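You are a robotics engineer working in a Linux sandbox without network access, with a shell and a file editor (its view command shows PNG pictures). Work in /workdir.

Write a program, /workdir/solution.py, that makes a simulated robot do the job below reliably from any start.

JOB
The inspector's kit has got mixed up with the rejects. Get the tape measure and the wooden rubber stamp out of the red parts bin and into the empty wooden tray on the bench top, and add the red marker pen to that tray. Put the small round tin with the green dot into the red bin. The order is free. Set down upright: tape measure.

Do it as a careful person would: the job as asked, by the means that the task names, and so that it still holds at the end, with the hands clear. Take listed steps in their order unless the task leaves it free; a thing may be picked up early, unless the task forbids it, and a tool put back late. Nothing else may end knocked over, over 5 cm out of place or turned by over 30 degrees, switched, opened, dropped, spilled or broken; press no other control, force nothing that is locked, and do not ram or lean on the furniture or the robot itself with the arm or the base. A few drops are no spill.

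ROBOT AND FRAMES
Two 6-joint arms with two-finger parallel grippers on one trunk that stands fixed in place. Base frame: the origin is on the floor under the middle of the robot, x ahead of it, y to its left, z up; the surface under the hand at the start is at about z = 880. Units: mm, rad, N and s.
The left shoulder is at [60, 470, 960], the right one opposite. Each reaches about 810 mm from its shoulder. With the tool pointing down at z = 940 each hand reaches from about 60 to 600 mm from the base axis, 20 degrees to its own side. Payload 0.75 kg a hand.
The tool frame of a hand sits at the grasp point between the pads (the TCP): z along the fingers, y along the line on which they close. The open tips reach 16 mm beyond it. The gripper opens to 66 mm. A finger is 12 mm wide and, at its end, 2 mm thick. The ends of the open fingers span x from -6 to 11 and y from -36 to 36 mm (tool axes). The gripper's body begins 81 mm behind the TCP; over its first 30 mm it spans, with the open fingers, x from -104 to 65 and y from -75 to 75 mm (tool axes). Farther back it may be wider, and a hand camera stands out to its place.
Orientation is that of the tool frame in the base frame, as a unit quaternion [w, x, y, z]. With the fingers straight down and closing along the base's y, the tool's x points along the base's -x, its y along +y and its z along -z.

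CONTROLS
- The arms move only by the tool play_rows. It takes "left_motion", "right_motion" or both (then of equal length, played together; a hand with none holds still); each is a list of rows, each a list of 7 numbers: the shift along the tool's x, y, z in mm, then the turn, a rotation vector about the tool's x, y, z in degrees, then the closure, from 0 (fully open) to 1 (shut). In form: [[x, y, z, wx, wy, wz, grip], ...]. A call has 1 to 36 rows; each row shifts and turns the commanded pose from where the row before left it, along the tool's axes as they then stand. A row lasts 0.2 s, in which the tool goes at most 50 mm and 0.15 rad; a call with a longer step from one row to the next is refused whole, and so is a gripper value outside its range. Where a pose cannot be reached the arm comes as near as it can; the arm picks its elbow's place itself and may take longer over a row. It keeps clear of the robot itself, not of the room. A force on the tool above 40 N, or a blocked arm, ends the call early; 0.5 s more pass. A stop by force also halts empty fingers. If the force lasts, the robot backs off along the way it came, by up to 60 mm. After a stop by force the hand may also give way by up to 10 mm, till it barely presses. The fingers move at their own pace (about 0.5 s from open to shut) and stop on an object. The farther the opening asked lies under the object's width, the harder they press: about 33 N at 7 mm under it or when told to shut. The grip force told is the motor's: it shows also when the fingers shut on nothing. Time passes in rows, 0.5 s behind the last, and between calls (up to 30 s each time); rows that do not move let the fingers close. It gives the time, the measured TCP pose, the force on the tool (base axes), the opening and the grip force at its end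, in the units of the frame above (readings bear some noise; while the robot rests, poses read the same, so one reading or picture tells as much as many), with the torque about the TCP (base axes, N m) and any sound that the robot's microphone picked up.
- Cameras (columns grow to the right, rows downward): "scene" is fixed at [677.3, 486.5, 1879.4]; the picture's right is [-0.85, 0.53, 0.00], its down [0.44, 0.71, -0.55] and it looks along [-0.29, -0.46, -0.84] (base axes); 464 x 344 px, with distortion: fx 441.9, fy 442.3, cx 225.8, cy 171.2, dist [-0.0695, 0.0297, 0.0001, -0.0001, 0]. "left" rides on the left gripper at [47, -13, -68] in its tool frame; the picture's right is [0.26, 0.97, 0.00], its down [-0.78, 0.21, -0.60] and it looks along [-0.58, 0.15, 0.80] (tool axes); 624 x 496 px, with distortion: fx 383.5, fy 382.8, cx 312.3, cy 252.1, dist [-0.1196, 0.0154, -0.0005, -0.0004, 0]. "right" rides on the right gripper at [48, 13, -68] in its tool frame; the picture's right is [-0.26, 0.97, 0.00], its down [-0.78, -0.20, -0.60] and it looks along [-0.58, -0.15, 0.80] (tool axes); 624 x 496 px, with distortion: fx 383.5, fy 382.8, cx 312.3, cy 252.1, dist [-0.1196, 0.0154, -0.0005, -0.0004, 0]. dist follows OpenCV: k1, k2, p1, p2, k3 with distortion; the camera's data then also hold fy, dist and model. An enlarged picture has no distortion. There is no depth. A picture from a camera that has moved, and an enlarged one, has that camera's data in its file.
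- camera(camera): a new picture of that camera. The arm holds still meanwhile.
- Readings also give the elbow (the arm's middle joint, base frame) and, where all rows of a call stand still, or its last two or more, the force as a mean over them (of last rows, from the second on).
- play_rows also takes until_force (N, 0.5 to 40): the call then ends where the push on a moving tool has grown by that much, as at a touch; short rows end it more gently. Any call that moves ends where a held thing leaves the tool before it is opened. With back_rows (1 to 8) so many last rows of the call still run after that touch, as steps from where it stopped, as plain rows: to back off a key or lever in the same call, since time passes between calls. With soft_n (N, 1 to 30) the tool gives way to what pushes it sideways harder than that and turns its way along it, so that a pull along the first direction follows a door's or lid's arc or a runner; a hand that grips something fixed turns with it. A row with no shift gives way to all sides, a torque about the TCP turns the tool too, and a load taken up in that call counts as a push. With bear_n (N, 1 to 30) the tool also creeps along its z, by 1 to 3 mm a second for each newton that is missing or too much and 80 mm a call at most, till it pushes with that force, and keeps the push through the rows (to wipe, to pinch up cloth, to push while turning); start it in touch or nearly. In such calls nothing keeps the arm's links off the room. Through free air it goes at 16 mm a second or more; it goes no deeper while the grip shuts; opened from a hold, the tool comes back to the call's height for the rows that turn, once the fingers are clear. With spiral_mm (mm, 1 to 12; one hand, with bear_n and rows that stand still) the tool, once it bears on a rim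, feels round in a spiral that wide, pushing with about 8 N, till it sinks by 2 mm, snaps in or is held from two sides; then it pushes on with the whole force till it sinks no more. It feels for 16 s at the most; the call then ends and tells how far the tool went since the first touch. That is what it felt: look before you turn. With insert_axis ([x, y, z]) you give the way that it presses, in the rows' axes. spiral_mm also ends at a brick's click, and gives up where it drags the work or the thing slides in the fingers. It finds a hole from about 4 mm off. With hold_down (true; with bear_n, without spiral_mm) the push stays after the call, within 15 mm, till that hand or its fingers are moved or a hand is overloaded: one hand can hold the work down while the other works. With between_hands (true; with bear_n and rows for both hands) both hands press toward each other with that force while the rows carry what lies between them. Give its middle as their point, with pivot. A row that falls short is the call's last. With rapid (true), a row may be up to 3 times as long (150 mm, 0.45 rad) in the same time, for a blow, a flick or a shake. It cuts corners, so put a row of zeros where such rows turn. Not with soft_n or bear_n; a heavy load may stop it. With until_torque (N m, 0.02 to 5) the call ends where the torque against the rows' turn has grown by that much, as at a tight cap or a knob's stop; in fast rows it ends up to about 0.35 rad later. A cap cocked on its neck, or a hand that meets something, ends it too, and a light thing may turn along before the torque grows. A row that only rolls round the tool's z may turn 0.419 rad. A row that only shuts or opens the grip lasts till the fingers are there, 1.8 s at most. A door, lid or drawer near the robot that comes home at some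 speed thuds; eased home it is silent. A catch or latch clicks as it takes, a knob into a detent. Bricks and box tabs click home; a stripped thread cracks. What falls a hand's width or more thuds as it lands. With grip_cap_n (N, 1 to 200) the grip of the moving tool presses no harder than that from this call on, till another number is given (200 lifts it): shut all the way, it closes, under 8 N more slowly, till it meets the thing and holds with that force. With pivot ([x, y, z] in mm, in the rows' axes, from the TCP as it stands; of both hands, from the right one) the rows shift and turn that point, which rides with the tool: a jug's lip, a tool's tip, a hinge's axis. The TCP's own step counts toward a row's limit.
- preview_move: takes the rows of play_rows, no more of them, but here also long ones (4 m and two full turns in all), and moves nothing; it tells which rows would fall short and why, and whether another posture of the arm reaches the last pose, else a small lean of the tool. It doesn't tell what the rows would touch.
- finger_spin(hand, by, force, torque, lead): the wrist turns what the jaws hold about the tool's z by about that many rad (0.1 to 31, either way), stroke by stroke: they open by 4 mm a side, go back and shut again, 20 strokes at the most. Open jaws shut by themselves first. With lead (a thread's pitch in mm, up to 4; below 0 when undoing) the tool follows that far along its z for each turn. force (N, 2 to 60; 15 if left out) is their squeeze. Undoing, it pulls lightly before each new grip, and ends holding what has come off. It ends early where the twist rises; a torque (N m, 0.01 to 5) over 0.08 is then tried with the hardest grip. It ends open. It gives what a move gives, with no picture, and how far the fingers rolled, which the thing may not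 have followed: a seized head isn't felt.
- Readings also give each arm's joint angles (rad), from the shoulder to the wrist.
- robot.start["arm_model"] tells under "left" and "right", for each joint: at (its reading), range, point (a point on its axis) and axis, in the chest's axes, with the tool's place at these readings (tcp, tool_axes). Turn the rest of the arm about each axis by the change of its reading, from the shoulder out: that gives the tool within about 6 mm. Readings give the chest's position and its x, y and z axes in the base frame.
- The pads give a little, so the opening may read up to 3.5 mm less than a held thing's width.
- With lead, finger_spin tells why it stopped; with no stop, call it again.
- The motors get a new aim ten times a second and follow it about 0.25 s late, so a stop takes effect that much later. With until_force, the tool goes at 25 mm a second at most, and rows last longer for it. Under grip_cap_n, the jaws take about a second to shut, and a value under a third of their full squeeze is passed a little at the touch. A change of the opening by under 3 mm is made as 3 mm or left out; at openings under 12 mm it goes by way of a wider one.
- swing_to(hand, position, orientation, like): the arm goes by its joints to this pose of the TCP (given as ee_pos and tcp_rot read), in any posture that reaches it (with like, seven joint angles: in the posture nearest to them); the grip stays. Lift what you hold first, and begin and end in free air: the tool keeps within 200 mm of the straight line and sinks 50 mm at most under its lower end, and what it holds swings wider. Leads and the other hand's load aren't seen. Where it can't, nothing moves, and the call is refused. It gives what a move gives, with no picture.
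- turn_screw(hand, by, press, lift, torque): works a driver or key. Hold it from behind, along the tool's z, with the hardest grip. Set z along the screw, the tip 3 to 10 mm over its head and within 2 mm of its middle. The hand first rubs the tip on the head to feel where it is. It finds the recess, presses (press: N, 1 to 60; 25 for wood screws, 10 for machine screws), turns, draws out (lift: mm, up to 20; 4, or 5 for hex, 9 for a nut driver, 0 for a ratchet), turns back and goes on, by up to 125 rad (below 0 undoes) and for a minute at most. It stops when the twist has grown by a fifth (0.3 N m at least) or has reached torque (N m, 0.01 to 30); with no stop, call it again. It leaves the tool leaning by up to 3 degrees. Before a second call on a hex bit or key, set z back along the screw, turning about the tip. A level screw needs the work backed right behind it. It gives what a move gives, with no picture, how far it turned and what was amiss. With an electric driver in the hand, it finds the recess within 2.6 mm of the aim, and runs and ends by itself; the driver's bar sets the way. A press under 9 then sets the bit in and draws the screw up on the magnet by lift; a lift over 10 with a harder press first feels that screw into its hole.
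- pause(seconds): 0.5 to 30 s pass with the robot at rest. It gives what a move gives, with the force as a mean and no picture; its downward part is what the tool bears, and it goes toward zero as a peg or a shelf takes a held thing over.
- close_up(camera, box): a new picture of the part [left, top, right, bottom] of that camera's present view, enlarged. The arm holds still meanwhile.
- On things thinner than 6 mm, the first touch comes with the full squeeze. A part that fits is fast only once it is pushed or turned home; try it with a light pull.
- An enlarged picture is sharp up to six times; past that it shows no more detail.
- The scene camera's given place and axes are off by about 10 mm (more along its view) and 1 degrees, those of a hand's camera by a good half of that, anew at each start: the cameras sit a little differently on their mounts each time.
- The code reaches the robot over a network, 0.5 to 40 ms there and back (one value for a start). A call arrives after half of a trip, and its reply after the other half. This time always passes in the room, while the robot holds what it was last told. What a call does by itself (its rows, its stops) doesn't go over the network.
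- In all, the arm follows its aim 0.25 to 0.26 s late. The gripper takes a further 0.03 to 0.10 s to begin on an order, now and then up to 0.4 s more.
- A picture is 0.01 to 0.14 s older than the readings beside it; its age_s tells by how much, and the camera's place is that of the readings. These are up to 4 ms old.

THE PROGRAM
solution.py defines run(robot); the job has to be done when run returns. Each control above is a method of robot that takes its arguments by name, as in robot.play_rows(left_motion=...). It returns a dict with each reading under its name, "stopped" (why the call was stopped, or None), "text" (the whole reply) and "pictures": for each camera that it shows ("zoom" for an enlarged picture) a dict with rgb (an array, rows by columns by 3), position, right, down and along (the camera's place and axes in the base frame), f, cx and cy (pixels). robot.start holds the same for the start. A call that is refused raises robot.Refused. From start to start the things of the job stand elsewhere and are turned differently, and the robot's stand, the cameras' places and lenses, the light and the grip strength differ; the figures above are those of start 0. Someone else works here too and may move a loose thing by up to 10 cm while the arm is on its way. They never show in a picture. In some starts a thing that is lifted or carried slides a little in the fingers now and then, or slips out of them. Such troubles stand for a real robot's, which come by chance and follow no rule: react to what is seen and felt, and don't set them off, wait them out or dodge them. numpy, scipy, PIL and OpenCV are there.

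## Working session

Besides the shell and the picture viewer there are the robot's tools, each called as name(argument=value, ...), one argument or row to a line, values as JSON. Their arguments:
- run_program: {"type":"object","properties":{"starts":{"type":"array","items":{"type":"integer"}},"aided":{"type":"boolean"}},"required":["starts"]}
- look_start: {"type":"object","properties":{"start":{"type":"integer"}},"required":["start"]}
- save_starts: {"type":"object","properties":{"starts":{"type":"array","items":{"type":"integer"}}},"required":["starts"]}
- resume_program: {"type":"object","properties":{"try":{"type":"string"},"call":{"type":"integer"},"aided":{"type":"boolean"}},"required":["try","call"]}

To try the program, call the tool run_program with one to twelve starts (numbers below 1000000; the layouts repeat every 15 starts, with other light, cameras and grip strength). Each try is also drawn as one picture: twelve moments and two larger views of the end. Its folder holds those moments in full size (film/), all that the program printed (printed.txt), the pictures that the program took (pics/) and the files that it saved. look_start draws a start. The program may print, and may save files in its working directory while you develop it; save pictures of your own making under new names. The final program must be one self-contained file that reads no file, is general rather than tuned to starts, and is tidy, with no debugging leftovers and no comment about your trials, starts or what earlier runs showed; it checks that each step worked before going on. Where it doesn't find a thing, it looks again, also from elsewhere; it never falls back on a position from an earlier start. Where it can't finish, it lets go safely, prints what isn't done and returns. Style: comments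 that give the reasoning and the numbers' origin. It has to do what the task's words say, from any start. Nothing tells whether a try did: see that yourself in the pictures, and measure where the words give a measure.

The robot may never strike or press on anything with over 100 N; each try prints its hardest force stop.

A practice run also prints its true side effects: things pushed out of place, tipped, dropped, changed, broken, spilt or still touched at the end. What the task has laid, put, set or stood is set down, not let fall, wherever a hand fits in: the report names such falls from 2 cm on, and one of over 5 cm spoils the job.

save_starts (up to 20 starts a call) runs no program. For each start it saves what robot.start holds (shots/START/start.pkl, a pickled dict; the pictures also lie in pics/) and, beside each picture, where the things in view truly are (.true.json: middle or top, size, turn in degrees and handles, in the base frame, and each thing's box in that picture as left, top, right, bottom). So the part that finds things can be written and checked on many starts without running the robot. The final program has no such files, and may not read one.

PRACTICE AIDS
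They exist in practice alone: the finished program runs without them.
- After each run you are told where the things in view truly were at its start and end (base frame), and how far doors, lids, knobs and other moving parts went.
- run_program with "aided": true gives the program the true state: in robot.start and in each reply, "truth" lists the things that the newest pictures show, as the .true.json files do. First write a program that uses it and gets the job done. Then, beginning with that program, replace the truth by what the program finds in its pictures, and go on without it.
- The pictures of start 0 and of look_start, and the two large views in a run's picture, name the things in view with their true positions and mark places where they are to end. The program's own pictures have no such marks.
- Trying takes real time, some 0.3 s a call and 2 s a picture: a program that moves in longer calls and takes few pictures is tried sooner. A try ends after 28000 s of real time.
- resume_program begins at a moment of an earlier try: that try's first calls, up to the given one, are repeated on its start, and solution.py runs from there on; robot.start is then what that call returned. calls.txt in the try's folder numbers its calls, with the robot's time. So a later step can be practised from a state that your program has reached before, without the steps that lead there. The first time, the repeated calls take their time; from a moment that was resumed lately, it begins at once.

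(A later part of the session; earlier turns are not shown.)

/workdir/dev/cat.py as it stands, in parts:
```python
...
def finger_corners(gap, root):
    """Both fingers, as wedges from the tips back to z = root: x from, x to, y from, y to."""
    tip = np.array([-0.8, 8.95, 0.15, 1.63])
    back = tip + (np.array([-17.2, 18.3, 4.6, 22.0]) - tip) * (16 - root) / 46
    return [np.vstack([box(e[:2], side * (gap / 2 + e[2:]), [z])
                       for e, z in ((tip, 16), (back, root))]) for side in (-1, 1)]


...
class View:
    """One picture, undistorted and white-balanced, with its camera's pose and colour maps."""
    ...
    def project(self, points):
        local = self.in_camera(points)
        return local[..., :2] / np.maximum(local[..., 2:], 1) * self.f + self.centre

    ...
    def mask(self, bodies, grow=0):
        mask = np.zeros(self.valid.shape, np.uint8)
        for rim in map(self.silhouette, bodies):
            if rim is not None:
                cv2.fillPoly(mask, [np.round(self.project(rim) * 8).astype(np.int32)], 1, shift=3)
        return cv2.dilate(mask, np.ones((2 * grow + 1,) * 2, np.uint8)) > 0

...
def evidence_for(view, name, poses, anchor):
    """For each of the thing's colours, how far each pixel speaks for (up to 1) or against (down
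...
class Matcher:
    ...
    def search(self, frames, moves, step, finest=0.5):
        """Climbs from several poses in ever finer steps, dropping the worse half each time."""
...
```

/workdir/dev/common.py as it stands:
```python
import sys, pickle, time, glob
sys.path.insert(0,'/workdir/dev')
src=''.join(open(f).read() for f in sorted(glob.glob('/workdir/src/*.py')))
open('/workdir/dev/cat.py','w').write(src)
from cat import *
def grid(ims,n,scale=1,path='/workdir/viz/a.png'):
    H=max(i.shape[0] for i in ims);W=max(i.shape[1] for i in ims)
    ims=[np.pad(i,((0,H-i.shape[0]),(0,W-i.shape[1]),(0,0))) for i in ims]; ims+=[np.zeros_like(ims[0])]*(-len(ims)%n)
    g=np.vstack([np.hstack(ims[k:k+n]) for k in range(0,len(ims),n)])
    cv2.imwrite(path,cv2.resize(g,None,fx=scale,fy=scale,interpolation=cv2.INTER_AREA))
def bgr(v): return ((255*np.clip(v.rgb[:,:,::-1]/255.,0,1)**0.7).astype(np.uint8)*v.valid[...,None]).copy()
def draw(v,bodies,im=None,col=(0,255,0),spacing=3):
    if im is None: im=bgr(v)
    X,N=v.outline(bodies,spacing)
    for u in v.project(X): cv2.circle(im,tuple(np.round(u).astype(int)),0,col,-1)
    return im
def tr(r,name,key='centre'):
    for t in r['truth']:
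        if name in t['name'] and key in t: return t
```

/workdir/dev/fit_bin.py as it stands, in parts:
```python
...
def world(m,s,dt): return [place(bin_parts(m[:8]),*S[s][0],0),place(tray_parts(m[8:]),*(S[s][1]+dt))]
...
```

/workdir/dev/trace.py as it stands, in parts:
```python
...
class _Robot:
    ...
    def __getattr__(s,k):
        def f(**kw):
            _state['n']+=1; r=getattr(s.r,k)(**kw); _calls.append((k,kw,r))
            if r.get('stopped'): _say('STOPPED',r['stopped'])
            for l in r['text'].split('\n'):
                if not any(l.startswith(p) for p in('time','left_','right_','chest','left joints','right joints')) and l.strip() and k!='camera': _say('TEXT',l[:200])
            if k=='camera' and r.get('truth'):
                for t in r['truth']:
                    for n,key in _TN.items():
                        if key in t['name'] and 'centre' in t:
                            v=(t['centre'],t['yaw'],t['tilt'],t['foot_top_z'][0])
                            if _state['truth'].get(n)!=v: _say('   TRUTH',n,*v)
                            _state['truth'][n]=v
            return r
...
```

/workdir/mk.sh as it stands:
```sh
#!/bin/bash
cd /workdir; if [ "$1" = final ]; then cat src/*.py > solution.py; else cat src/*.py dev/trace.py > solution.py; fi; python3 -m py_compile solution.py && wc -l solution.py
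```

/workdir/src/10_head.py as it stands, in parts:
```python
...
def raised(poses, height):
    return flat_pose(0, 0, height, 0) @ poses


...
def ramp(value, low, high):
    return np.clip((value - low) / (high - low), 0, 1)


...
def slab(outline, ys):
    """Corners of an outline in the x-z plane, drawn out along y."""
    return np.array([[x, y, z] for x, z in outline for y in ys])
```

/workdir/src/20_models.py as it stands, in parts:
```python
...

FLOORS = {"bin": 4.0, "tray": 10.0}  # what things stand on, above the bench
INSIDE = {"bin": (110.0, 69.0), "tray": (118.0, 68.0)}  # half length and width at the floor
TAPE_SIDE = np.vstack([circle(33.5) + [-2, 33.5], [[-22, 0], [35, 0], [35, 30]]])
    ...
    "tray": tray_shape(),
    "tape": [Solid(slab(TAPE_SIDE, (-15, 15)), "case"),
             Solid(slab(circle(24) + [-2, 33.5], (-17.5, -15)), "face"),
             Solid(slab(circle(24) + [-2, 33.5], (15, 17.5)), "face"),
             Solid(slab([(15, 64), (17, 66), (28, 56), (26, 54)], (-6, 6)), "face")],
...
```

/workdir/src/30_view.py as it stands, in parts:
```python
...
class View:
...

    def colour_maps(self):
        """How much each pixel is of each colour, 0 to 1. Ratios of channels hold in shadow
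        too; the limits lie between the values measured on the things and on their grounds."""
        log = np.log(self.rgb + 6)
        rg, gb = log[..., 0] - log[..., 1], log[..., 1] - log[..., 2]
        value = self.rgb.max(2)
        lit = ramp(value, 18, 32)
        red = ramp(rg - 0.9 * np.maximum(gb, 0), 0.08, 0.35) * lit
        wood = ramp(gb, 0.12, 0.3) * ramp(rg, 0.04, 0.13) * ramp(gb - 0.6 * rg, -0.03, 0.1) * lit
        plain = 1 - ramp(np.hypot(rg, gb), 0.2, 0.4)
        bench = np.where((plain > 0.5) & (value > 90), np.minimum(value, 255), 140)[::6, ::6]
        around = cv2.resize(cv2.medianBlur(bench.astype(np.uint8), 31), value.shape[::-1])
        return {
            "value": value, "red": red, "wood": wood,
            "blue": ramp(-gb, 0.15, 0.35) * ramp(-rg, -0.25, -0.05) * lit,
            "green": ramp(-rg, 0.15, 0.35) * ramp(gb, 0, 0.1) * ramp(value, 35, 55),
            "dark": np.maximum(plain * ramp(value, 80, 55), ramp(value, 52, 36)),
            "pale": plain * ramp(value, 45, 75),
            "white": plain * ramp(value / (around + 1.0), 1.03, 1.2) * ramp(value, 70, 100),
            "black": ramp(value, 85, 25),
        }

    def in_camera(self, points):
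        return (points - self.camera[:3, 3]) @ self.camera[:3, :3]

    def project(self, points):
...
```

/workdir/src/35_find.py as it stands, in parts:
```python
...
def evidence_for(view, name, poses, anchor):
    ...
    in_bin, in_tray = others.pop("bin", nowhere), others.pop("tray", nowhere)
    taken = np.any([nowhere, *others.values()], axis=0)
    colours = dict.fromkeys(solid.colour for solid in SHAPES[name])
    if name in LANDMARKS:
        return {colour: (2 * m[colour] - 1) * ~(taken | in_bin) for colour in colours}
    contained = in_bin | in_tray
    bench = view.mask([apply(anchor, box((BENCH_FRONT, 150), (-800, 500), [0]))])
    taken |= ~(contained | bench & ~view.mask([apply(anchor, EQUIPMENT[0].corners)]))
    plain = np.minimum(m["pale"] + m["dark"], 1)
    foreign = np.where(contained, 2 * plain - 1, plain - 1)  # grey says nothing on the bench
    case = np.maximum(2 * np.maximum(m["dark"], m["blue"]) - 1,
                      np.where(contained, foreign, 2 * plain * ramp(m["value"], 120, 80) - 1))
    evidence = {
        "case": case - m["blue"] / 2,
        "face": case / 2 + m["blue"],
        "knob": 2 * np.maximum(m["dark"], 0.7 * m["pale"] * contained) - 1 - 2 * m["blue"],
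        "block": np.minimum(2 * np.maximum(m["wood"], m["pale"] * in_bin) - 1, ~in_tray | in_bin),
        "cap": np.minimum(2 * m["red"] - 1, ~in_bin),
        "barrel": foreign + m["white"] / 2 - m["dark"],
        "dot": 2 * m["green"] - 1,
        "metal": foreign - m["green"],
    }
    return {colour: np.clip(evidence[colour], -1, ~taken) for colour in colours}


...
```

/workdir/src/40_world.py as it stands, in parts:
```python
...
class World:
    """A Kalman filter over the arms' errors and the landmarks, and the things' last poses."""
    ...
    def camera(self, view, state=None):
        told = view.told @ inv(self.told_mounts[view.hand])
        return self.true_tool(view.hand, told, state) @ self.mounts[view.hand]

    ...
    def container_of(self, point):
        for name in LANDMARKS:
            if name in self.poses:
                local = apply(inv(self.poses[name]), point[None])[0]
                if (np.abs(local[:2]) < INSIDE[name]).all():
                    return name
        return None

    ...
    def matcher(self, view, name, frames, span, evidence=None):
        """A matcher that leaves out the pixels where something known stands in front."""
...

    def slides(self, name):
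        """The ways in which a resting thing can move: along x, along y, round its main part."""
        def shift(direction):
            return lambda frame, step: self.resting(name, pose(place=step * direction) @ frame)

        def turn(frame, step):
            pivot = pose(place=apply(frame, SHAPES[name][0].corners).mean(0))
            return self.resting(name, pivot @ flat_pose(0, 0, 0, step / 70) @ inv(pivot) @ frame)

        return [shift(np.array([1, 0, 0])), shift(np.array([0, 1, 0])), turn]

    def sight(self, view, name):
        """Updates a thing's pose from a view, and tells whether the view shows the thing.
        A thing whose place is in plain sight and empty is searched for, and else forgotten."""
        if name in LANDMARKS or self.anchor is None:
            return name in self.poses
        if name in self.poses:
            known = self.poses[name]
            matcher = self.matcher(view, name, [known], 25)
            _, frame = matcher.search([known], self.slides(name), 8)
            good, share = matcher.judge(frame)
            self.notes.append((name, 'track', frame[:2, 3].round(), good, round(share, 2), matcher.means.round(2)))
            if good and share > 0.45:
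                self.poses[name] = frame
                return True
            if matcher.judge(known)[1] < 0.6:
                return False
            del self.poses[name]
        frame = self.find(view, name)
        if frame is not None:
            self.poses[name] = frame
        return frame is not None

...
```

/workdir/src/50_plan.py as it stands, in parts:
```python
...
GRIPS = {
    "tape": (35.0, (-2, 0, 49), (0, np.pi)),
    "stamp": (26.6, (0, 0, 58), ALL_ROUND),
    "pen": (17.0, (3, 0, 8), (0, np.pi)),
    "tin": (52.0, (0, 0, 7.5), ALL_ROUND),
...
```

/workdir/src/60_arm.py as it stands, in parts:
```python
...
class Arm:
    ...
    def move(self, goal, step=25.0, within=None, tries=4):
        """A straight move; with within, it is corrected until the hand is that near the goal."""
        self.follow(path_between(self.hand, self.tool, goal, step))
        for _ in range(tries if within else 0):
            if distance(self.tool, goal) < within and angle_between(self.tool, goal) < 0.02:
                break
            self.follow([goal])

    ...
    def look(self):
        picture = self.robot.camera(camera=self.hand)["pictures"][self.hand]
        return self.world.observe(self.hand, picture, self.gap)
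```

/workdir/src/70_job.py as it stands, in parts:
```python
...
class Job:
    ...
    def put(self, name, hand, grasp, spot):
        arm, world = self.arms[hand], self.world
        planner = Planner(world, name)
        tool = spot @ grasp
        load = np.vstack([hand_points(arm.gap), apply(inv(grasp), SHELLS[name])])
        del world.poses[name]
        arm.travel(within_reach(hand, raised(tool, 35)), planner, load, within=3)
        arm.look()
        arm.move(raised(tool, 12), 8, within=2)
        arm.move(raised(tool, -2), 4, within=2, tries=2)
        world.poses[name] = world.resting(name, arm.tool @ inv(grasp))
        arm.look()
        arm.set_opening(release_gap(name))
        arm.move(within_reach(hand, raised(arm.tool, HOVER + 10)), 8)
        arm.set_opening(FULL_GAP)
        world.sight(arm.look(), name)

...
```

View /workdir/viz/a.png

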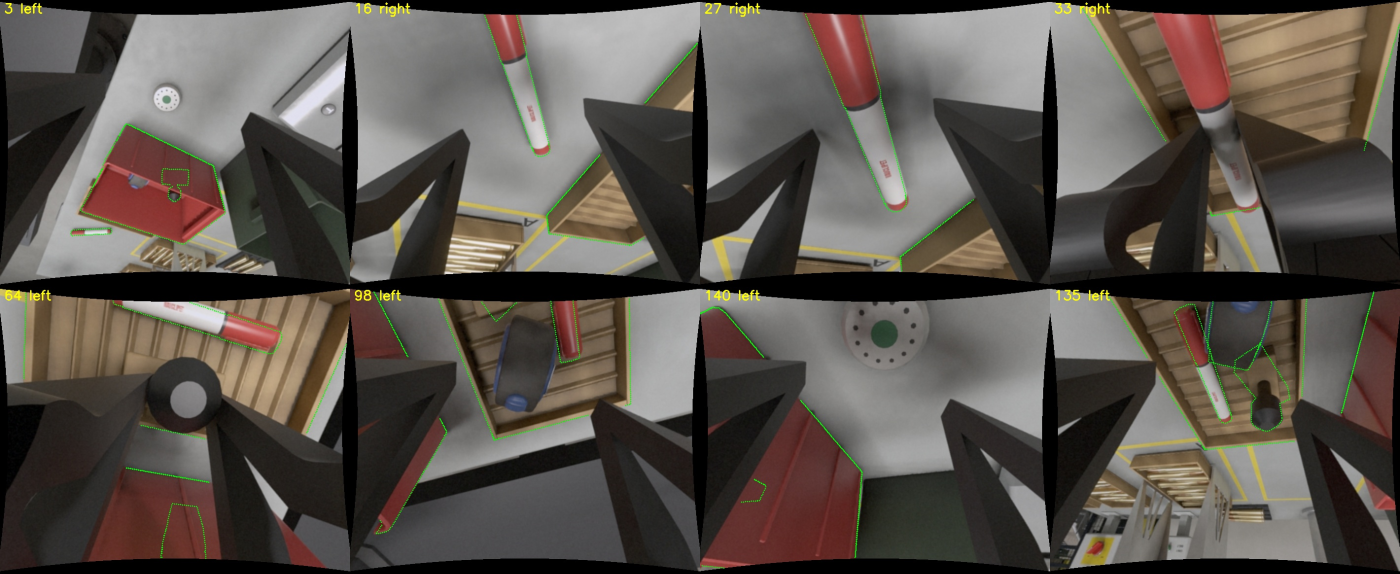

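```bash
cd /workdir; cat >> dev/common.py <<'EOF'
np.set_printoptions(suppress=True,linewidth=200,precision=2)
_C={}
def load(run):
    if run not in _C: _C.clear(); _C[run]=pickle.load(open(glob.glob(f'/workdir/runs/{run}*')[0]+'/calls.pkl','rb'))
    return _C[run]
def looks(run): return [kw[0][0] for k,kw,r in load(run) if k=='world']
def replay(run,n):
    """world and view just after look n"""
    C=load(run)
    for i,(k,kw,r) in enumerate(C):
        if k=='world' and kw[0][0]==n:
            _,h,gap,st=kw[0]; w=World.__new__(World); w.__dict__=pickle.loads(st); w.notes=[]; reply=C[i-1][2]
            v=View(reply['pictures'][h],w.greys[h]); v.hand=h; v.gap=gap; v.camera=w.mounts[h]; v.free=v.valid&~v.mask(finger_corners(gap,-55),4); v.camera=w.camera(v); v.reply=reply
            return w,v
def ev_img(v,e):
    a=list(e.values()); a=(a+a)[:2]
    return (np.dstack([a[1],a[0],a[0]])*v.free[...,None]*127+127).astype(np.uint8)
EOF
cat > dev/t9.py <<'EOF'
from common import *
ims=[]
for n,name in ((3,'tin'),(140,'tin'),(98,'tape'),(135,'tape'),(71,'stamp'),(9,'tape')):
    w,v=replay('009',n); e=evidence_for(v,name,w.poses,w.anchor); w.sight(v,name); print(n,name,*w.notes[:3],sep='\n   ')
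    ims+=[ev_img(v,e)]
    if name=='tin':
        u=v.project(np.array([347,336,894.])).astype(int); p=v.rgb[u[1]-2:u[1]+3,u[0]-2:u[0]+3].reshape(-1,3).mean(0); print('   dot',p,np.diff(-np.log(p+6)))
grid(ims,3,0.6)
EOF
python3 dev/t9.py
```

```text
3
   tin
   ('tin', array([346., 330.]), 95, np.False_, np.float64(1.0), array([ 0.  ,  0.41, -0.  ]))
   dot [ 83.28 113.98  91.39] [-0.3   0.21]
140
   tin
   ('tin', 'track', array([348., 337.]), np.False_, np.float64(1.0), array([ 0.  , -0.76, -0.  ]))
   dot [20.04 35.57 23.06] [-0.47  0.36]
98
   tape
   ('tape', 'track', array([360.,  -4.]), np.False_, np.float64(1.0), array([-0.48,  0.98,  0.94]))
   ('tape', array([360.,  -4.]), 15392, np.False_, np.float64(1.0), array([-0.5 ,  0.98,  0.91]))
   ('tape', array([400.,  53.]), 15967, np.False_, np.float64(0.75), array([-0.39,  0.89,  0.47]))
135
   tape
   ('tape', 'track', array([360.,  -5.]), np.True_, np.float64(0.55), array([-0.24,  0.84,  0.84]))
71
   stamp
   ('stamp', 'track', array([434.,   6.]), np.True_, np.float64(1.0), array([-0.13,  0.86, -0.03]))
9
   tape
   ('tape', array([380., 170.]), 4199, np.True_, np.float64(1.0), array([-0.04,  0.81,  0.24]))
   ('tape', array([404., 255.]), -155, np.False_, np.float64(0.22), array([-0.22,  0.02, -0.4 ]))
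   ('tape', array([336., 257.]), -411, np.False_, np.float64(0.17), array([-0.05, -0.3 , -0.47]))
```

View /workdir/viz/a.png

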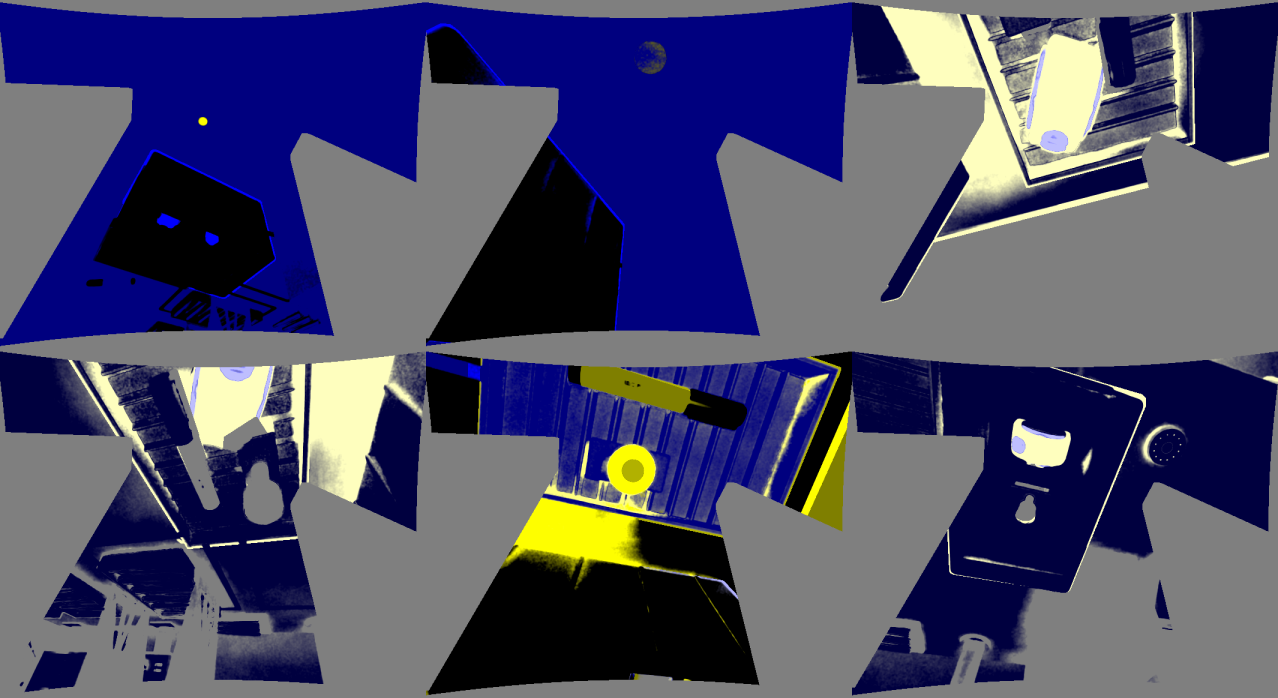

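```bash
cd /workdir; python3 - <<'EOF'
s=open('src/30_view.py').read()
a=s.index('    def colour_maps'); b=s.index('    def in_camera')
s=s[:a]+'''    def colour_maps(self):
        """How much each pixel is of each colour, 0 to 1. The hand's shadow takes up to two thirds
        of the light, so hues are ratios of channels and brightness is relative to the ground
        around. The limits lie between the values measured on the things and on their grounds."""
        log = np.log(self.rgb + 3)
        rg, gb = log[..., 0] - log[..., 1], log[..., 1] - log[..., 2]
        value = self.rgb.max(2)
        lit = ramp(value, 12, 24)
        plain = 1 - ramp(np.hypot(rg, gb), 0.22, 0.42)
        coarse = cv2.medianBlur(np.minimum(value[::6, ::6], 190).astype(np.uint8), 5)
        ground = cv2.morphologyEx(coarse, cv2.MORPH_CLOSE, np.ones((35, 35)))
        relative = value / cv2.resize(cv2.blur(ground, (7, 7)) + 1.0, value.shape[::-1])
        return {
            "red": ramp(rg - 0.9 * np.maximum(gb, 0), 0.08, 0.35) * lit,
            "wood": (ramp(gb, 0.12, 0.3) * ramp(rg, 0.04, 0.13) * ramp(gb - 0.6 * rg, -0.03, 0.1)
                     * lit),
            "blue": ramp(-gb, 0.15, 0.35) * ramp(-rg, -0.25, -0.05) * lit,
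            "green": ramp(-rg, 0.08, 0.22) * ramp(gb, 0, 0.1) * lit,
            "plain": plain,
            "dim": ramp(relative, 0.7, 0.5),
            "dark": ramp(relative, 0.4, 0.27),
            "black": ramp(value, 85, 25),  # the fingers, which are never in the hand's shadow
        }

'''+s[b:]
open('src/30_view.py','w').write(s)
s=open('src/35_find.py').read()
a=s.index('    plain = np.minimum'); b=s.index('    return {colour: np.clip(evidence')
s=s[:a]+'''    plain, dark, blue = m["plain"], m["dark"], m["blue"]
    foreign = np.where(contained, 2 * plain - 1, plain - 1)  # grey says nothing on the bench
    case = 2 * np.max([dark * (1 - m["wood"] / 2), blue, plain * np.maximum(m["dim"], contained)],
                      axis=0) - 1
    evidence = {
        "case": case - blue / 2,
        "face": case / 2 + blue,
        "knob": 2 * np.maximum(dark, 0.7 * plain * contained) - 1 - 2 * blue,
        "block": np.minimum(2 * np.maximum(m["wood"], plain * in_bin) - 1, ~in_tray | in_bin),
        "cap": np.minimum(2 * m["red"] - 1, ~in_bin),
        "barrel": foreign + (1 - m["dim"]) * plain / 4 - dark,
        "dot": 2 * m["green"] - 1,
        "metal": foreign - m["green"],
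    }
'''+s[b:]
open('src/35_find.py','w').write(s)
s=open('src/20_models.py').read()
s=s.replace('"tray": 10.0}','"tray": 9.0}')
open('src/20_models.py','w').write(s)
EOF
cat > dev/t9.py <<'EOF'
from common import *
ims=[]
for n,name in ((3,'tin'),(140,'tin'),(98,'tape'),(135,'tape'),(71,'stamp'),(9,'tape'),(58,'stamp'),(86,'tape'),(27,'pen')):
    w,v=replay('009',n); e=evidence_for(v,name,w.poses,w.anchor); w.sight(v,name); print(n,name,*w.notes[:1])
    ims+=[ev_img(v,e)]
grid(ims,3,0.55)
EOF
python3 dev/t9.py
```

```text
3 tin ('tin', array([346., 331.]), 169, np.True_, np.float64(1.0), array([ 0.  ,  0.72, -0.  ]))
140 tin ('tin', 'track', array([347., 336.]), np.True_, np.float64(1.0), array([ 0.  ,  0.92, -0.  ]))
98 tape ('tape', 'track', array([360.,  -3.]), np.False_, np.float64(1.0), array([-0.37,  0.97,  0.96]))
135 tape ('tape', 'track', array([360.,  -5.]), np.True_, np.float64(0.56), array([-0.21,  0.84,  0.84]))
71 stamp ('stamp', 'track', array([434.,   6.]), np.True_, np.float64(1.0), array([-0.03,  0.76, -0.02]))
9 tape ('tape', array([380., 170.]), 4313, np.True_, np.float64(1.0), array([-0.05,  0.84,  0.25]))
58 stamp ('stamp', 'track', array([463., 171.]), np.True_, np.float64(1.0), array([-0.26,  0.99,  0.24]))
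86 tape ('tape', 'track', array([375., 172.]), np.True_, np.float64(1.0), array([-0.21,  0.99,  0.96]))
27 pen ('pen', 'track', array([ 365., -206.]), np.True_, np.float64(0.57), array([-0.05,  0.89,  0.18]))
```

View /workdir/viz/a.png

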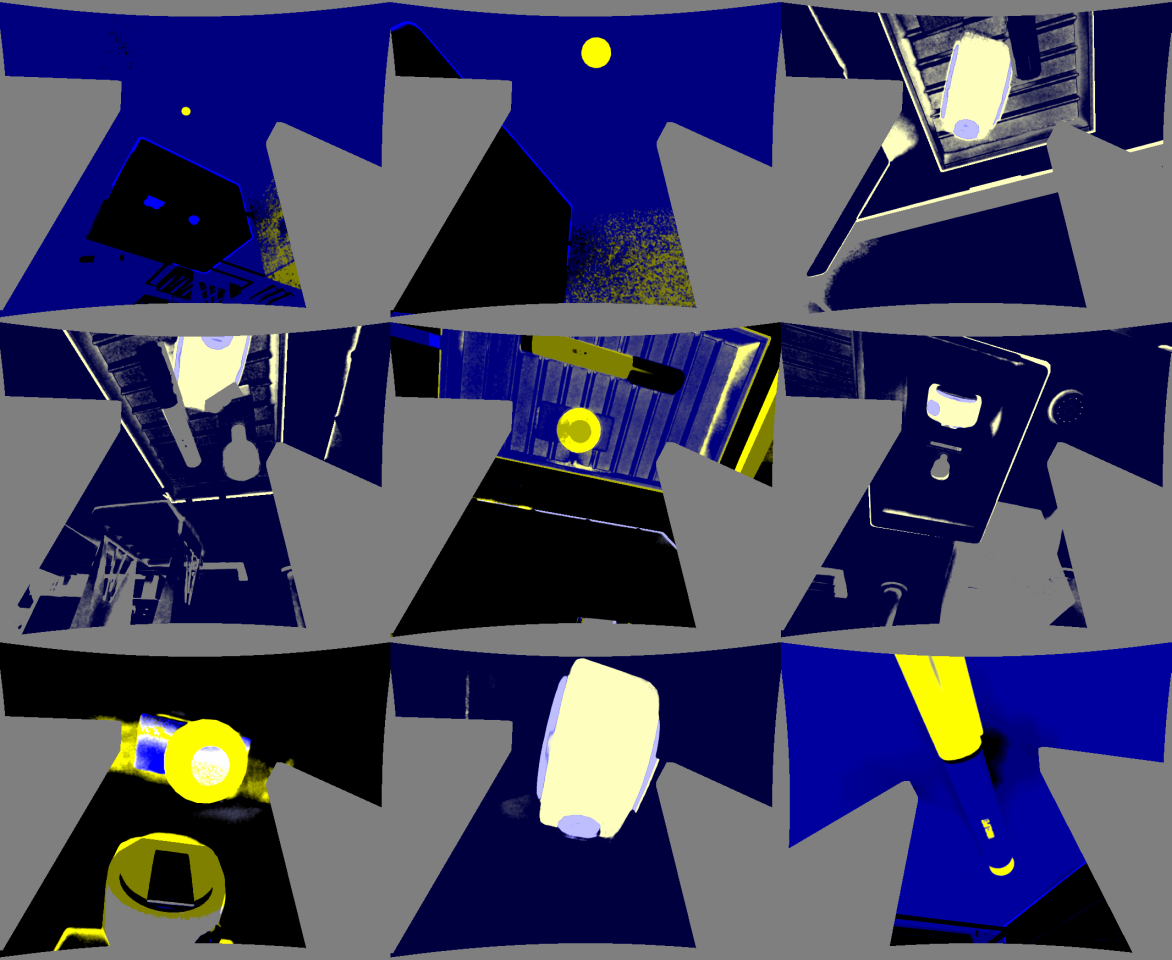

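```bash
cd /workdir; python3 - <<'EOF'
s=open('src/30_view.py').read()
s=s.replace('''        plain = 1 - ramp(np.hypot(rg, gb), 0.22, 0.42)
''','''        red = ramp(rg - 0.9 * np.maximum(gb, 0), 0.08, 0.35) * lit
        wood = ramp(gb, 0.12, 0.3) * ramp(rg, 0.04, 0.13) * ramp(gb - 0.6 * rg, -0.03, 0.1) * lit
''')
a=s.index('            "red": ramp(rg'); b=s.index('            "blue": ramp')
s=s[:a]+'''            "red": red, "wood": wood,
'''+s[b:]
s=s.replace('"plain": plain,','"plain": np.minimum(ramp(np.hypot(rg, gb), 0.45, 0.25), 1 - wood),')
s=s.replace('ramp(relative, 0.4, 0.27)','ramp(relative, 0.35, 0.23)')
open('src/30_view.py','w').write(s)
s=open('src/20_models.py').read()
s=s.replace('slab(TAPE_SIDE, (-15, 15))','slab(TAPE_SIDE, (-16, 16))').replace('(-17.5, -15)','(-17.5, -16)').replace('(15, 17.5)','(16, 17.5)')
open('src/20_models.py','w').write(s)
s=open('src/50_plan.py').read()
s=s.replace('"tape": (35.0,','"tape": (32.0,').replace('"pen": (17.0,','"pen": (16.0,')
open('src/50_plan.py','w').write(s)
s=open('src/40_world.py').read()
s=s.replace('''            if good and share > 0.45:
                self.poses[name] = frame''','''            if good and share > 0.25:
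                self.poses[name] = frame''')
s=s.replace('''        return [shift(np.array([1, 0, 0])), shift(np.array([0, 1, 0])), turn]''','''        return [shift(np.array([1, 0, 0])), shift(np.array([0, 1, 0])), turn][:3 if turning else 2]''')
s=s.replace("def slides(self, name):","def slides(self, name, turning=True):")
s=s.replace('''            _, frame = matcher.search([known], self.slides(name), 8)
''','''            # The tin is round, and the stamp's block does not show against the tray's wood.
            blind = name == "tin" or name == "stamp" and self.container_of(known[:3, 3]) == "tray"
            _, frame = matcher.search([known], self.slides(name, not blind), 8)
''')
open('src/40_world.py','w').write(s)
s=open('dev/trace.py').read()
s=s.replace("if k=='camera' and r.get('truth'):","if r.get('truth'):")
open('dev/trace.py','w').write(s)
s=open('src/70_job.py').read()
s=s.replace('''        del world.poses[name]
''','''        del world.poses[name]
        arm.move(raised(arm.tool, 25), 8)
        arm.look()
''')
open('src/70_job.py','w').write(s)
EOF
python3 dev/t9.py; ./mk.sh
```

```text
3 tin ('tin', array([346., 331.]), 169, np.True_, np.float64(1.0), array([ 0.  ,  0.72, -0.  ]))
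140 tin ('tin', 'track', array([347., 336.]), np.True_, np.float64(1.0), array([ 0.  ,  0.92, -0.  ]))
98 tape ('tape', 'track', array([360.,  -3.]), np.True_, np.float64(1.0), array([-0.29,  0.92,  0.99]))
135 tape ('tape', 'track', array([360.,  -5.]), np.True_, np.float64(0.55), array([-0.16,  0.79,  0.92]))
71 stamp ('stamp', 'track', array([434.,   6.]), np.True_, np.float64(1.0), array([-0.01,  0.6 , -0.02]))
9 tape ('tape', array([381., 170.]), 3982, np.True_, np.float64(1.0), array([-0.01,  0.71,  0.24]))
58 stamp ('stamp', 'track', array([463., 171.]), np.True_, np.float64(1.0), array([-0.15,  0.98,  0.24]))
86 tape ('tape', 'track', array([375., 172.]), np.True_, np.float64(1.0), array([-0.15,  0.93,  0.97]))
27 pen ('pen', 'track', array([ 365., -206.]), np.True_, np.float64(0.57), array([-0.05,  0.89,  0.19]))
1289 solution.py
```

run_program(
  starts=[0,1,2,3,10,14],
  aided=true,
)

```text
start 0: the program ran to its end; ended at 255 s after 164 calls; force stops 4, the hardest at 40 N; side effects: none; picture: runs/010_start0/film.png
truly, at the start (base frame, mm): tape measure middle [380.0, 70.0, 917.0], turned -90.0 degrees; wooden tray top [449.0, -99.0, 884.0], turned 91.0 degrees; rubber stamp middle [465.0, 70.0, 923.0], turned -90.0 degrees; marker pen middle [453.0, -427.0, 889.0], turned 83.0 degrees; green-dot desiccant tin middle [296.0, 277.0, 887.0], turned -125.0 degrees; reject bin top [420.0, 70.0, 884.0], turned -90.0 degrees; empty wooden tray middle [449.0, -99.0, 893.0], turned 91.0 degrees; bench scale tare button middle [562.0, 370.0, 944.0], slid to -0.0 (shut 0.0, open 2.0); reject bin middle [420.0, 70.0, 942.0], turned -90.0 degrees; metal frame middle [700.0, -300.0, 1045.0], turned -90.0 degrees; brass cartridge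 middle [592.0, -300.0, 897.0], turned 3.0 degrees; brass cartridge middle [614.0, -300.0, 897.0], turned 3.0 degrees; left bench drawer middle [399.0, 450.0, 752.0], slid to 0.0 (shut 0.0, open 360.0)
truly, at the end (base frame, mm): tape measure middle [305.0, 219.0, 913.0], turned 180.0 degrees; wooden tray top [450.0, -98.0, 884.0], turned 91.0 degrees; rubber stamp middle [390.0, -77.0, 928.0], turned -171.0 degrees; marker pen middle [448.0, -125.0, 898.0], turned 0.0 degrees; green-dot desiccant tin middle [434.0, 47.0, 891.0], turned -169.0 degrees; reject bin top [417.0, 72.0, 884.0], turned -90.0 degrees; bench scale tare button middle [562.0, 370.0, 944.0], slid to -0.0 (shut 0.0, open 2.0); brass cartridge middle [592.0, -300.0, 897.0], turned 3.0 degrees; brass cartridge middle [592.0, -560.0, 893.0], turned 3.0 degrees; brass cartridge middle [613.0, -560.0, 893.0], turned 3.0 degrees; right bench drawer middle [399.0, -450.0, 752.0], slid to 0.0 (shut 0.0, open 360.0); left bench drawer middle [399.0, 450.0, 752.0], slid to 0.0 (shut 0.0, open 360.0); metal frame middle [700.0, -300.0, 1045.0], turned -90.0 degrees; brass cartridge middle [614.0, -300.0, 897.0], turned 3.0 degrees; brass cartridge middle [635.0, -300.0, 897.0], turned 3.0 degrees; brass cartridge middle [635.0, -560.0, 893.0], turned 3.0 degrees
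truly, parts that move: bench scale tare button slides from 0 (shut) to 2 (open) mm: -0 at the start, -0 to -0 on the way, -0 at the end; left bench drawer slides from 0 (shut) to 360 (open) mm: 0 at the start, 0 to 0 on the way, 0 at the end; right bench drawer slides from 0 (shut) to 360 (open) mm: 0 at the start, 0 to 0 on the way, 0 at the end
stopped in row 2 (left hand): the force on the tool passed its limit at 40 N (the readings are from after the stop); the commanded pose is now the measured one
stopped in row 3 (left hand): the force on the tool passed its limit at 40 N (the readings are from after the stop); the commanded pose is now the measured one
stopped in row 2 (left hand): the force on the tool passed its limit at 40 N (the readings are from after the stop); the commanded pose is now the measured one
stopped in row 2 (left hand): the force on the tool passed its limit at 40 N (the readings are from after the stop); the commanded pose is now the measured one
the tape measure is not where it was

start 1: the program ran to its end; ended at 295 s after 170 calls; force stops 0; side effects: none; picture: runs/010_start1/film.png
truly, at the start (base frame, mm): tape measure middle [430.0, 120.0, 917.0], turned -90.0 degrees; wooden tray top [399.0, -90.0, 884.0], turned 89.0 degrees; rubber stamp middle [515.0, 120.0, 923.0], turned -90.0 degrees; marker pen middle [409.0, -300.0, 889.0], turned 69.0 degrees; green-dot desiccant tin middle [434.0, 305.0, 887.0], turned -132.0 degrees; reject bin top [470.0, 120.0, 884.0], turned -90.0 degrees; reject bin middle [470.0, 120.0, 942.0], turned -90.0 degrees; empty wooden tray middle [399.0, -90.0, 893.0], turned 89.0 degrees; brass cartridge middle [642.0, -510.0, 893.0], turned 3.0 degrees; right bench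 drawer middle [449.0, -400.0, 752.0], slid to 0.0 (shut 0.0, open 360.0); brass cartridge middle [664.0, -510.0, 893.0], turned 3.0 degrees
truly, at the end (base frame, mm): tape measure middle [309.0, -68.0, 922.0], turned 88.0 degrees; wooden tray top [399.0, -90.0, 884.0], turned 89.0 degrees; rubber stamp middle [386.0, -59.0, 928.0], turned -177.0 degrees; marker pen middle [386.0, -115.0, 898.0], turned 179.0 degrees; green-dot desiccant tin middle [434.0, 305.0, 887.0], turned -132.0 degrees; reject bin top [470.0, 120.0, 884.0], turned -90.0 degrees; reject bin middle [470.0, 120.0, 942.0], turned -90.0 degrees; empty wooden tray middle [399.0, -90.0, 893.0], turned 89.0 degrees; brass cartridge middle [642.0, -510.0, 893.0], turned 3.0 degrees; right bench drawer middle [449.0, -400.0, 752.0], slid to 0.0 (shut 0.0, open 360.0); bench scale tare button middle [611.0, 420.0, 944.0], slid to -0.0 (shut 0.0, open 2.0); brass cartridge middle [664.0, -510.0, 893.0], turned 3.0 degrees
truly, parts that move: right bench drawer slides from 0 (shut) to 360 (open) mm: 0 at the start, 0 to 0 on the way, 0 at the end; bench scale tare button slides from 0 (shut) to 2 (open) mm: -0 at the start, -0 to -0 on the way, -0 at the end; left bench drawer slides from 0 (shut) to 360 (open) mm: 0 at the start, 0 to 0 on the way, 0 at the end
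the rubber stamp is not where it was
circle(im,tuple(np.round(u).astype(int).tolist()),1,(0,255,0),-1)
                       ~~~~~~~~~^^^^^^^^^^^^^^^^^^^^^
  File "solution.py", line 451, in outline
    keep = ((self.sample(self.free, pixels) > 0.9)
             ~~~~~~~~~~~^^^^^^^^^^^^^^^^^^^
  File "solution.py", line 394, in sample
    values = cv2.remap(np.asarray(image, np.float32), rows, None, cv2.INTER_LINEAR)
cv2.error: OpenCV(4.12.0) /io/opencv/modules/imgproc/src/imgwarp.cpp:1713: error: (-215:Assertion failed) dst.cols < SHRT_MAX && dst.rows < SHRT_MAX && src.cols < SHRT_MAX && src.rows < SHRT_MAX in function 'remap'

start 2: the program ran to its end; ended at 41 s after 20 calls; force stops 0; side effects: none; picture: runs/010_start2/film.png
truly, at the start (base frame, mm): tape measure middle [380.0, 120.0, 917.0], turned -90.0 degrees; wooden tray top [395.0, -69.0, 884.0], turned 76.0 degrees; rubber stamp middle [465.0, 120.0, 923.0], turned -90.0 degrees; marker pen middle [305.0, -327.0, 889.0], turned -4.0 degrees; green-dot desiccant tin middle [329.0, 369.0, 887.0], turned -78.0 degrees; reject bin top [420.0, 120.0, 884.0], turned -90.0 degrees; reject bin middle [420.0, 120.0, 942.0], turned -90.0 degrees; empty wooden tray middle [395.0, -69.0, 893.0], turned 76.0 degrees; brass cartridge middle [592.0, -510.0, 893.0], turned 3.0 degrees; brass cartridge middle [614.0, -510.0, 893.0], turned 3.0 degrees; right bench drawer middle [399.0, -400.0, 752.0], slid to 0.0 (shut 0.0, open 360.0); brass cartridge middle [635.0, -510.0, 893.0], turned 3.0 degrees; brass cartridge middle [657.0, -510.0, 893.0], turned 3.0 degrees
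truly, at the end (base frame, mm): tape measure middle [380.0, 120.0, 917.0], turned -90.0 degrees; wooden tray top [395.0, -69.0, 884.0], turned 76.0 degrees; rubber stamp middle [465.0, 120.0, 923.0], turned -90.0 degrees; marker pen middle [305.0, -327.0, 889.0], turned -4.0 degrees; green-dot desiccant tin middle [329.0, 369.0, 887.0], turned -78.0 degrees; reject bin top [420.0, 120.0, 884.0], turned -90.0 degrees; right bench drawer middle [399.0, -400.0, 752.0], slid to 0.0 (shut 0.0, open 360.0); empty wooden tray middle [395.0, -69.0, 893.0], turned 76.0 degrees; brass cartridge middle [592.0, -250.0, 897.0], turned 3.0 degrees; brass cartridge middle [614.0, -250.0, 897.0], turned 3.0 degrees; brass cartridge middle [635.0, -250.0, 897.0], turned 3.0 degrees; brass cartridge middle [614.0, -510.0, 893.0], turned 3.0 degrees; brass cartridge middle [592.0, -510.0, 893.0], turned 3.0 degrees; brass cartridge middle [657.0, -250.0, 897.0], turned 3.0 degrees; brass cartridge middle [678.0, -250.0, 897.0], turned 3.0 degrees; brass cartridge middle [635.0, -510.0, 893.0], turned 3.0 degrees
truly, parts that move: right bench drawer slides from 0 (shut) to 360 (open) mm: 0 at the start, 0 to 0 on the way, 0 at the end; left bench drawer slides from 0 (shut) to 360 (open) mm: 0 at the start, 0 to 0 on the way, 0 at the end; bench scale tare button slides from 0 (shut) to 2 (open) mm: -0 at the start, -0 to -0 on the way, -0 at the end
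circle(im,tuple(np.round(u).astype(int).tolist()),1,(0,255,0),-1)
                       ~~~~~~~~~^^^^^^^^^^^^^^^^^^^^^
  File "solution.py", line 451, in outline
    keep = ((self.sample(self.free, pixels) > 0.9)
             ~~~~~~~~~~~^^^^^^^^^^^^^^^^^^^
  File "solution.py", line 394, in sample
    values = cv2.remap(np.asarray(image, np.float32), rows, None, cv2.INTER_LINEAR)
cv2.error: OpenCV(4.12.0) /io/opencv/modules/imgproc/src/imgwarp.cpp:1713: error: (-215:Assertion failed) dst.cols < SHRT_MAX && dst.rows < SHRT_MAX && src.cols < SHRT_MAX && src.rows < SHRT_MAX in function 'remap'

start 3: the program ran to its end; ended at 372 s after 226 calls; force stops 5, the hardest at 40 N; side effects: none; picture: runs/010_start3/film.png
truly, at the start (base frame, mm): tape measure middle [380.0, 70.0, 917.0], turned -90.0 degrees; wooden tray top [420.0, -130.0, 884.0], turned -90.0 degrees; rubber stamp middle [465.0, 70.0, 923.0], turned -90.0 degrees; marker pen middle [496.0, -314.0, 889.0], turned -75.0 degrees; green-dot desiccant tin middle [304.0, 302.0, 887.0], turned -57.0 degrees; bench scale tare button middle [561.0, 370.0, 944.0], slid to -0.0 (shut 0.0, open 2.0); brass cartridge middle [592.0, -560.0, 893.0], turned 3.0 degrees; left bench drawer middle [399.0, 450.0, 752.0], slid to 0.0 (shut 0.0, open 360.0); brass cartridge middle [614.0, -560.0, 893.0], turned 3.0 degrees; right bench drawer middle [399.0, -450.0, 752.0], slid to 0.0 (shut 0.0, open 360.0); brass cartridge middle [592.0, -300.0, 897.0], turned 3.0 degrees; metal frame middle [700.0, -300.0, 1045.0], turned -90.0 degrees; brass cartridge middle [635.0, -560.0, 893.0], turned 3.0 degrees; lot card middle [600.0, 640.0, 881.0], turned -90.0 degrees; brass cartridge middle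 [614.0, -300.0, 897.0], turned 3.0 degrees
truly, at the end (base frame, mm): tape measure middle [373.0, 53.0, 917.0], turned -87.0 degrees; wooden tray top [420.0, -131.0, 884.0], turned -90.0 degrees; rubber stamp middle [359.0, -95.0, 928.0], turned 179.0 degrees; marker pen middle [496.0, -314.0, 889.0], turned -75.0 degrees; green-dot desiccant tin middle [413.0, 88.0, 891.0], turned 47.0 degrees; reject bin top [414.0, 76.0, 884.0], turned -90.0 degrees; bench scale tare button middle [561.0, 370.0, 944.0], slid to -0.0 (shut 0.0, open 2.0); brass cartridge middle [592.0, -300.0, 897.0], turned 3.0 degrees; brass cartridge middle [592.0, -560.0, 893.0], turned 3.0 degrees; brass cartridge middle [614.0, -560.0, 893.0], turned 3.0 degrees; metal frame middle [700.0, -300.0, 1045.0], turned -90.0 degrees; right bench drawer middle [399.0, -450.0, 752.0], slid to 0.0 (shut 0.0, open 360.0); left bench drawer middle [399.0, 450.0, 752.0], slid to 0.0 (shut 0.0, open 360.0); brass cartridge middle [614.0, -300.0, 897.0], turned 3.0 degrees; brass cartridge middle [635.0, -300.0, 897.0], turned 3.0 degrees; brass cartridge middle [635.0, -560.0, 893.0], turned 3.0 degrees
truly, parts that move: bench scale tare button slides from 0 (shut) to 2 (open) mm: -0 at the start, -0 to -0 on the way, -0 at the end; left bench drawer slides from 0 (shut) to 360 (open) mm: 0 at the start, 0 to 0 on the way, 0 at the end; right bench drawer slides from 0 (shut) to 360 (open) mm: 0 at the start, 0 to 0 on the way, 0 at the end
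the marker pen is not where it was
the marker pen is not where it was
the marker pen is not where it was
the marker pen is not where it was
stopped in row 2 (left hand): the force on the tool passed its limit at 40 N (the readings are from after the stop); the commanded pose is now the measured one
stopped in row 3 (left hand): the force on the tool passed its limit at 40 N (the readings are from after the stop); the commanded pose is now the measured one
stopped in row 3 (right hand): the force on the tool passed its limit at 40 N (the readings are from after the stop); the commanded pose is now the measured one
stopped in row 3 (right hand): the force on the tool passed its limit at 40 N (the readings are from after the stop); the commanded pose is now the measured one
stopped in row 4 (right hand): the force on the tool passed its limit at 40 N (the readings are from after the stop); the commanded pose is now the measured one

start 10: the program ran to its end; ended at 332 s after 202 calls; force stops 1, the hardest at 40 N; side effects: none; picture: runs/010_start10/film.png
truly, at the start (base frame, mm): tape measure middle [380.0, 70.0, 917.0], turned -90.0 degrees; wooden tray top [420.0, -130.0, 884.0], turned -90.0 degrees; rubber stamp middle [465.0, 70.0, 923.0], turned -90.0 degrees; marker pen middle [363.0, -269.0, 889.0], turned -179.0 degrees; green-dot desiccant tin middle [369.0, 200.0, 887.0], turned -163.0 degrees; bench scale tare button middle [561.0, 370.0, 944.0], slid to -0.0 (shut 0.0, open 2.0); brass cartridge middle [592.0, -560.0, 893.0], turned 3.0 degrees; brass cartridge middle [614.0, -560.0, 893.0], turned 3.0 degrees; left bench drawer middle [399.0, 450.0, 752.0], slid to 0.0 (shut 0.0, open 360.0); right bench drawer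 middle [399.0, -450.0, 752.0], slid to 0.0 (shut 0.0, open 360.0); brass cartridge middle [592.0, -300.0, 897.0], turned 3.0 degrees; metal frame middle [700.0, -300.0, 1045.0], turned -90.0 degrees; brass cartridge middle [635.0, -560.0, 893.0], turned 3.0 degrees; lot card middle [600.0, 640.0, 881.0], turned -90.0 degrees; brass cartridge middle [614.0, -300.0, 897.0], turned 3.0 degrees; brass cartridge middle [657.0, -560.0, 893.0], turned 3.0 degrees
truly, at the end (base frame, mm): tape measure middle [305.0, 219.0, 913.0], turned -89.0 degrees; wooden tray top [420.0, -130.0, 884.0], turned -90.0 degrees; rubber stamp middle [361.0, -102.0, 928.0], turned 179.0 degrees; marker pen middle [362.0, -366.0, 889.0], turned -180.0 degrees; green-dot desiccant tin middle [438.0, 40.0, 891.0], turned -89.0 degrees; reject bin top [423.0, 72.0, 884.0], turned -90.0 degrees; bench scale tare button middle [561.0, 370.0, 944.0], slid to -0.0 (shut 0.0, open 2.0); brass cartridge middle [592.0, -560.0, 893.0], turned 3.0 degrees; brass cartridge middle [592.0, -300.0, 897.0], turned 3.0 degrees; left bench drawer middle [399.0, 450.0, 752.0], slid to 0.0 (shut 0.0, open 360.0); brass cartridge middle [614.0, -560.0, 893.0], turned 3.0 degrees; right bench drawer middle [399.0, -450.0, 752.0], slid to 0.0 (shut 0.0, open 360.0); metal frame middle [700.0, -300.0, 1045.0], turned -90.0 degrees; brass cartridge middle [635.0, -560.0, 893.0], turned 3.0 degrees; brass cartridge middle [614.0, -300.0, 897.0], turned 3.0 degrees; brass cartridge middle [635.0, -300.0, 897.0], turned 3.0 degrees
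truly, parts that move: bench scale tare button slides from 0 (shut) to 2 (open) mm: -0 at the start, -0 to -0 on the way, -0 at the end; left bench drawer slides from 0 (shut) to 360 (open) mm: 0 at the start, 0 to 0 on the way, 0 at the end; right bench drawer slides from 0 (shut) to 360 (open) mm: 0 at the start, 0 to 0 on the way, 0 at the end
the marker pen is not where it was
the marker pen is not where it was
the marker pen is not where it was
the marker pen is not where it was
stopped in row 5 (right hand): the force on the tool passed its limit at 40 N (the readings are from after the stop); the commanded pose is now the measured one
the tape measure is not where it was
the tape measure has moved
the tin is not where it was

start 14: the program ran to its end; ended at 396 s after 231 calls; force stops 1, the hardest at 40 N; side effects: none; picture: runs/010_start14/film.png
truly, at the start (base frame, mm): tape measure middle [380.0, 70.0, 917.0], turned -90.0 degrees; wooden tray top [377.0, -188.0, 884.0], turned -68.0 degrees; rubber stamp middle [465.0, 70.0, 923.0], turned -90.0 degrees; marker pen middle [314.0, -380.0, 889.0], turned 32.0 degrees; green-dot desiccant tin middle [343.0, 364.0, 887.0], turned -27.0 degrees; bench scale tare button middle [561.0, 370.0, 944.0], slid to -0.0 (shut 0.0, open 2.0); empty wooden tray middle [377.0, -188.0, 893.0], turned -68.0 degrees; brass cartridge middle [592.0, -560.0, 893.0], turned 3.0 degrees; brass cartridge middle [614.0, -560.0, 893.0], turned 3.0 degrees; left bench drawer middle [399.0, 450.0, 752.0], slid to 0.0 (shut 0.0, open 360.0); right bench drawer middle [399.0, -450.0, 752.0], slid to 0.0 (shut 0.0, open 360.0); brass cartridge middle [592.0, -300.0, 897.0], turned 3.0 degrees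; metal frame middle [700.0, -300.0, 1045.0], turned -90.0 degrees; lot card middle [600.0, 640.0, 881.0], turned -90.0 degrees; brass cartridge middle [635.0, -560.0, 893.0], turned 3.0 degrees; brass cartridge middle [614.0, -300.0, 897.0], turned 3.0 degrees
truly, at the end (base frame, mm): tape measure middle [304.0, -54.0, 991.0], turned 76.0 degrees; wooden tray top [377.0, -188.0, 884.0], turned -68.0 degrees; rubber stamp middle [305.0, -47.0, 919.0], turned 176.0 degrees; marker pen middle [389.0, -210.0, 898.0], turned 21.0 degrees; green-dot desiccant tin middle [420.0, 88.0, 891.0], turned 49.0 degrees; reject bin top [420.0, 70.0, 884.0], turned -90.0 degrees; bench scale tare button middle [561.0, 370.0, 944.0], slid to -0.0 (shut 0.0, open 2.0); empty wooden tray middle [377.0, -188.0, 893.0], turned -68.0 degrees; brass cartridge middle [592.0, -300.0, 897.0], turned 3.0 degrees; brass cartridge middle [592.0, -560.0, 893.0], turned 3.0 degrees; brass cartridge middle [614.0, -560.0, 893.0], turned 3.0 degrees; right bench drawer middle [399.0, -450.0, 752.0], slid to 0.0 (shut 0.0, open 360.0); metal frame middle [700.0, -300.0, 1045.0], turned -90.0 degrees; brass cartridge middle [614.0, -300.0, 897.0], turned 3.0 degrees; brass cartridge middle [635.0, -300.0, 897.0], turned 3.0 degrees; brass cartridge middle [635.0, -560.0, 893.0], turned 3.0 degrees
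truly, parts that move: bench scale tare button slides from 0 (shut) to 2 (open) mm: -0 at the start, -0 to -0 on the way, -0 at the end; left bench drawer slides from 0 (shut) to 360 (open) mm: 0 at the start, 0 to 0 on the way, 0 at the end; right bench drawer slides from 0 (shut) to 360 (open) mm: 0 at the start, 0 to 0 on the way, 0 at the end
the rubber stamp is not where it was
the rubber stamp is not where it was
the rubber stamp is not where it was
stopped in row 2 (left hand): the force on the tool passed its limit at 40 N (the readings are from after the stop); the commanded pose is now the measured one
the tape measure is not where it was
the tape measure is not where it was
the tape measure is not where it was
```

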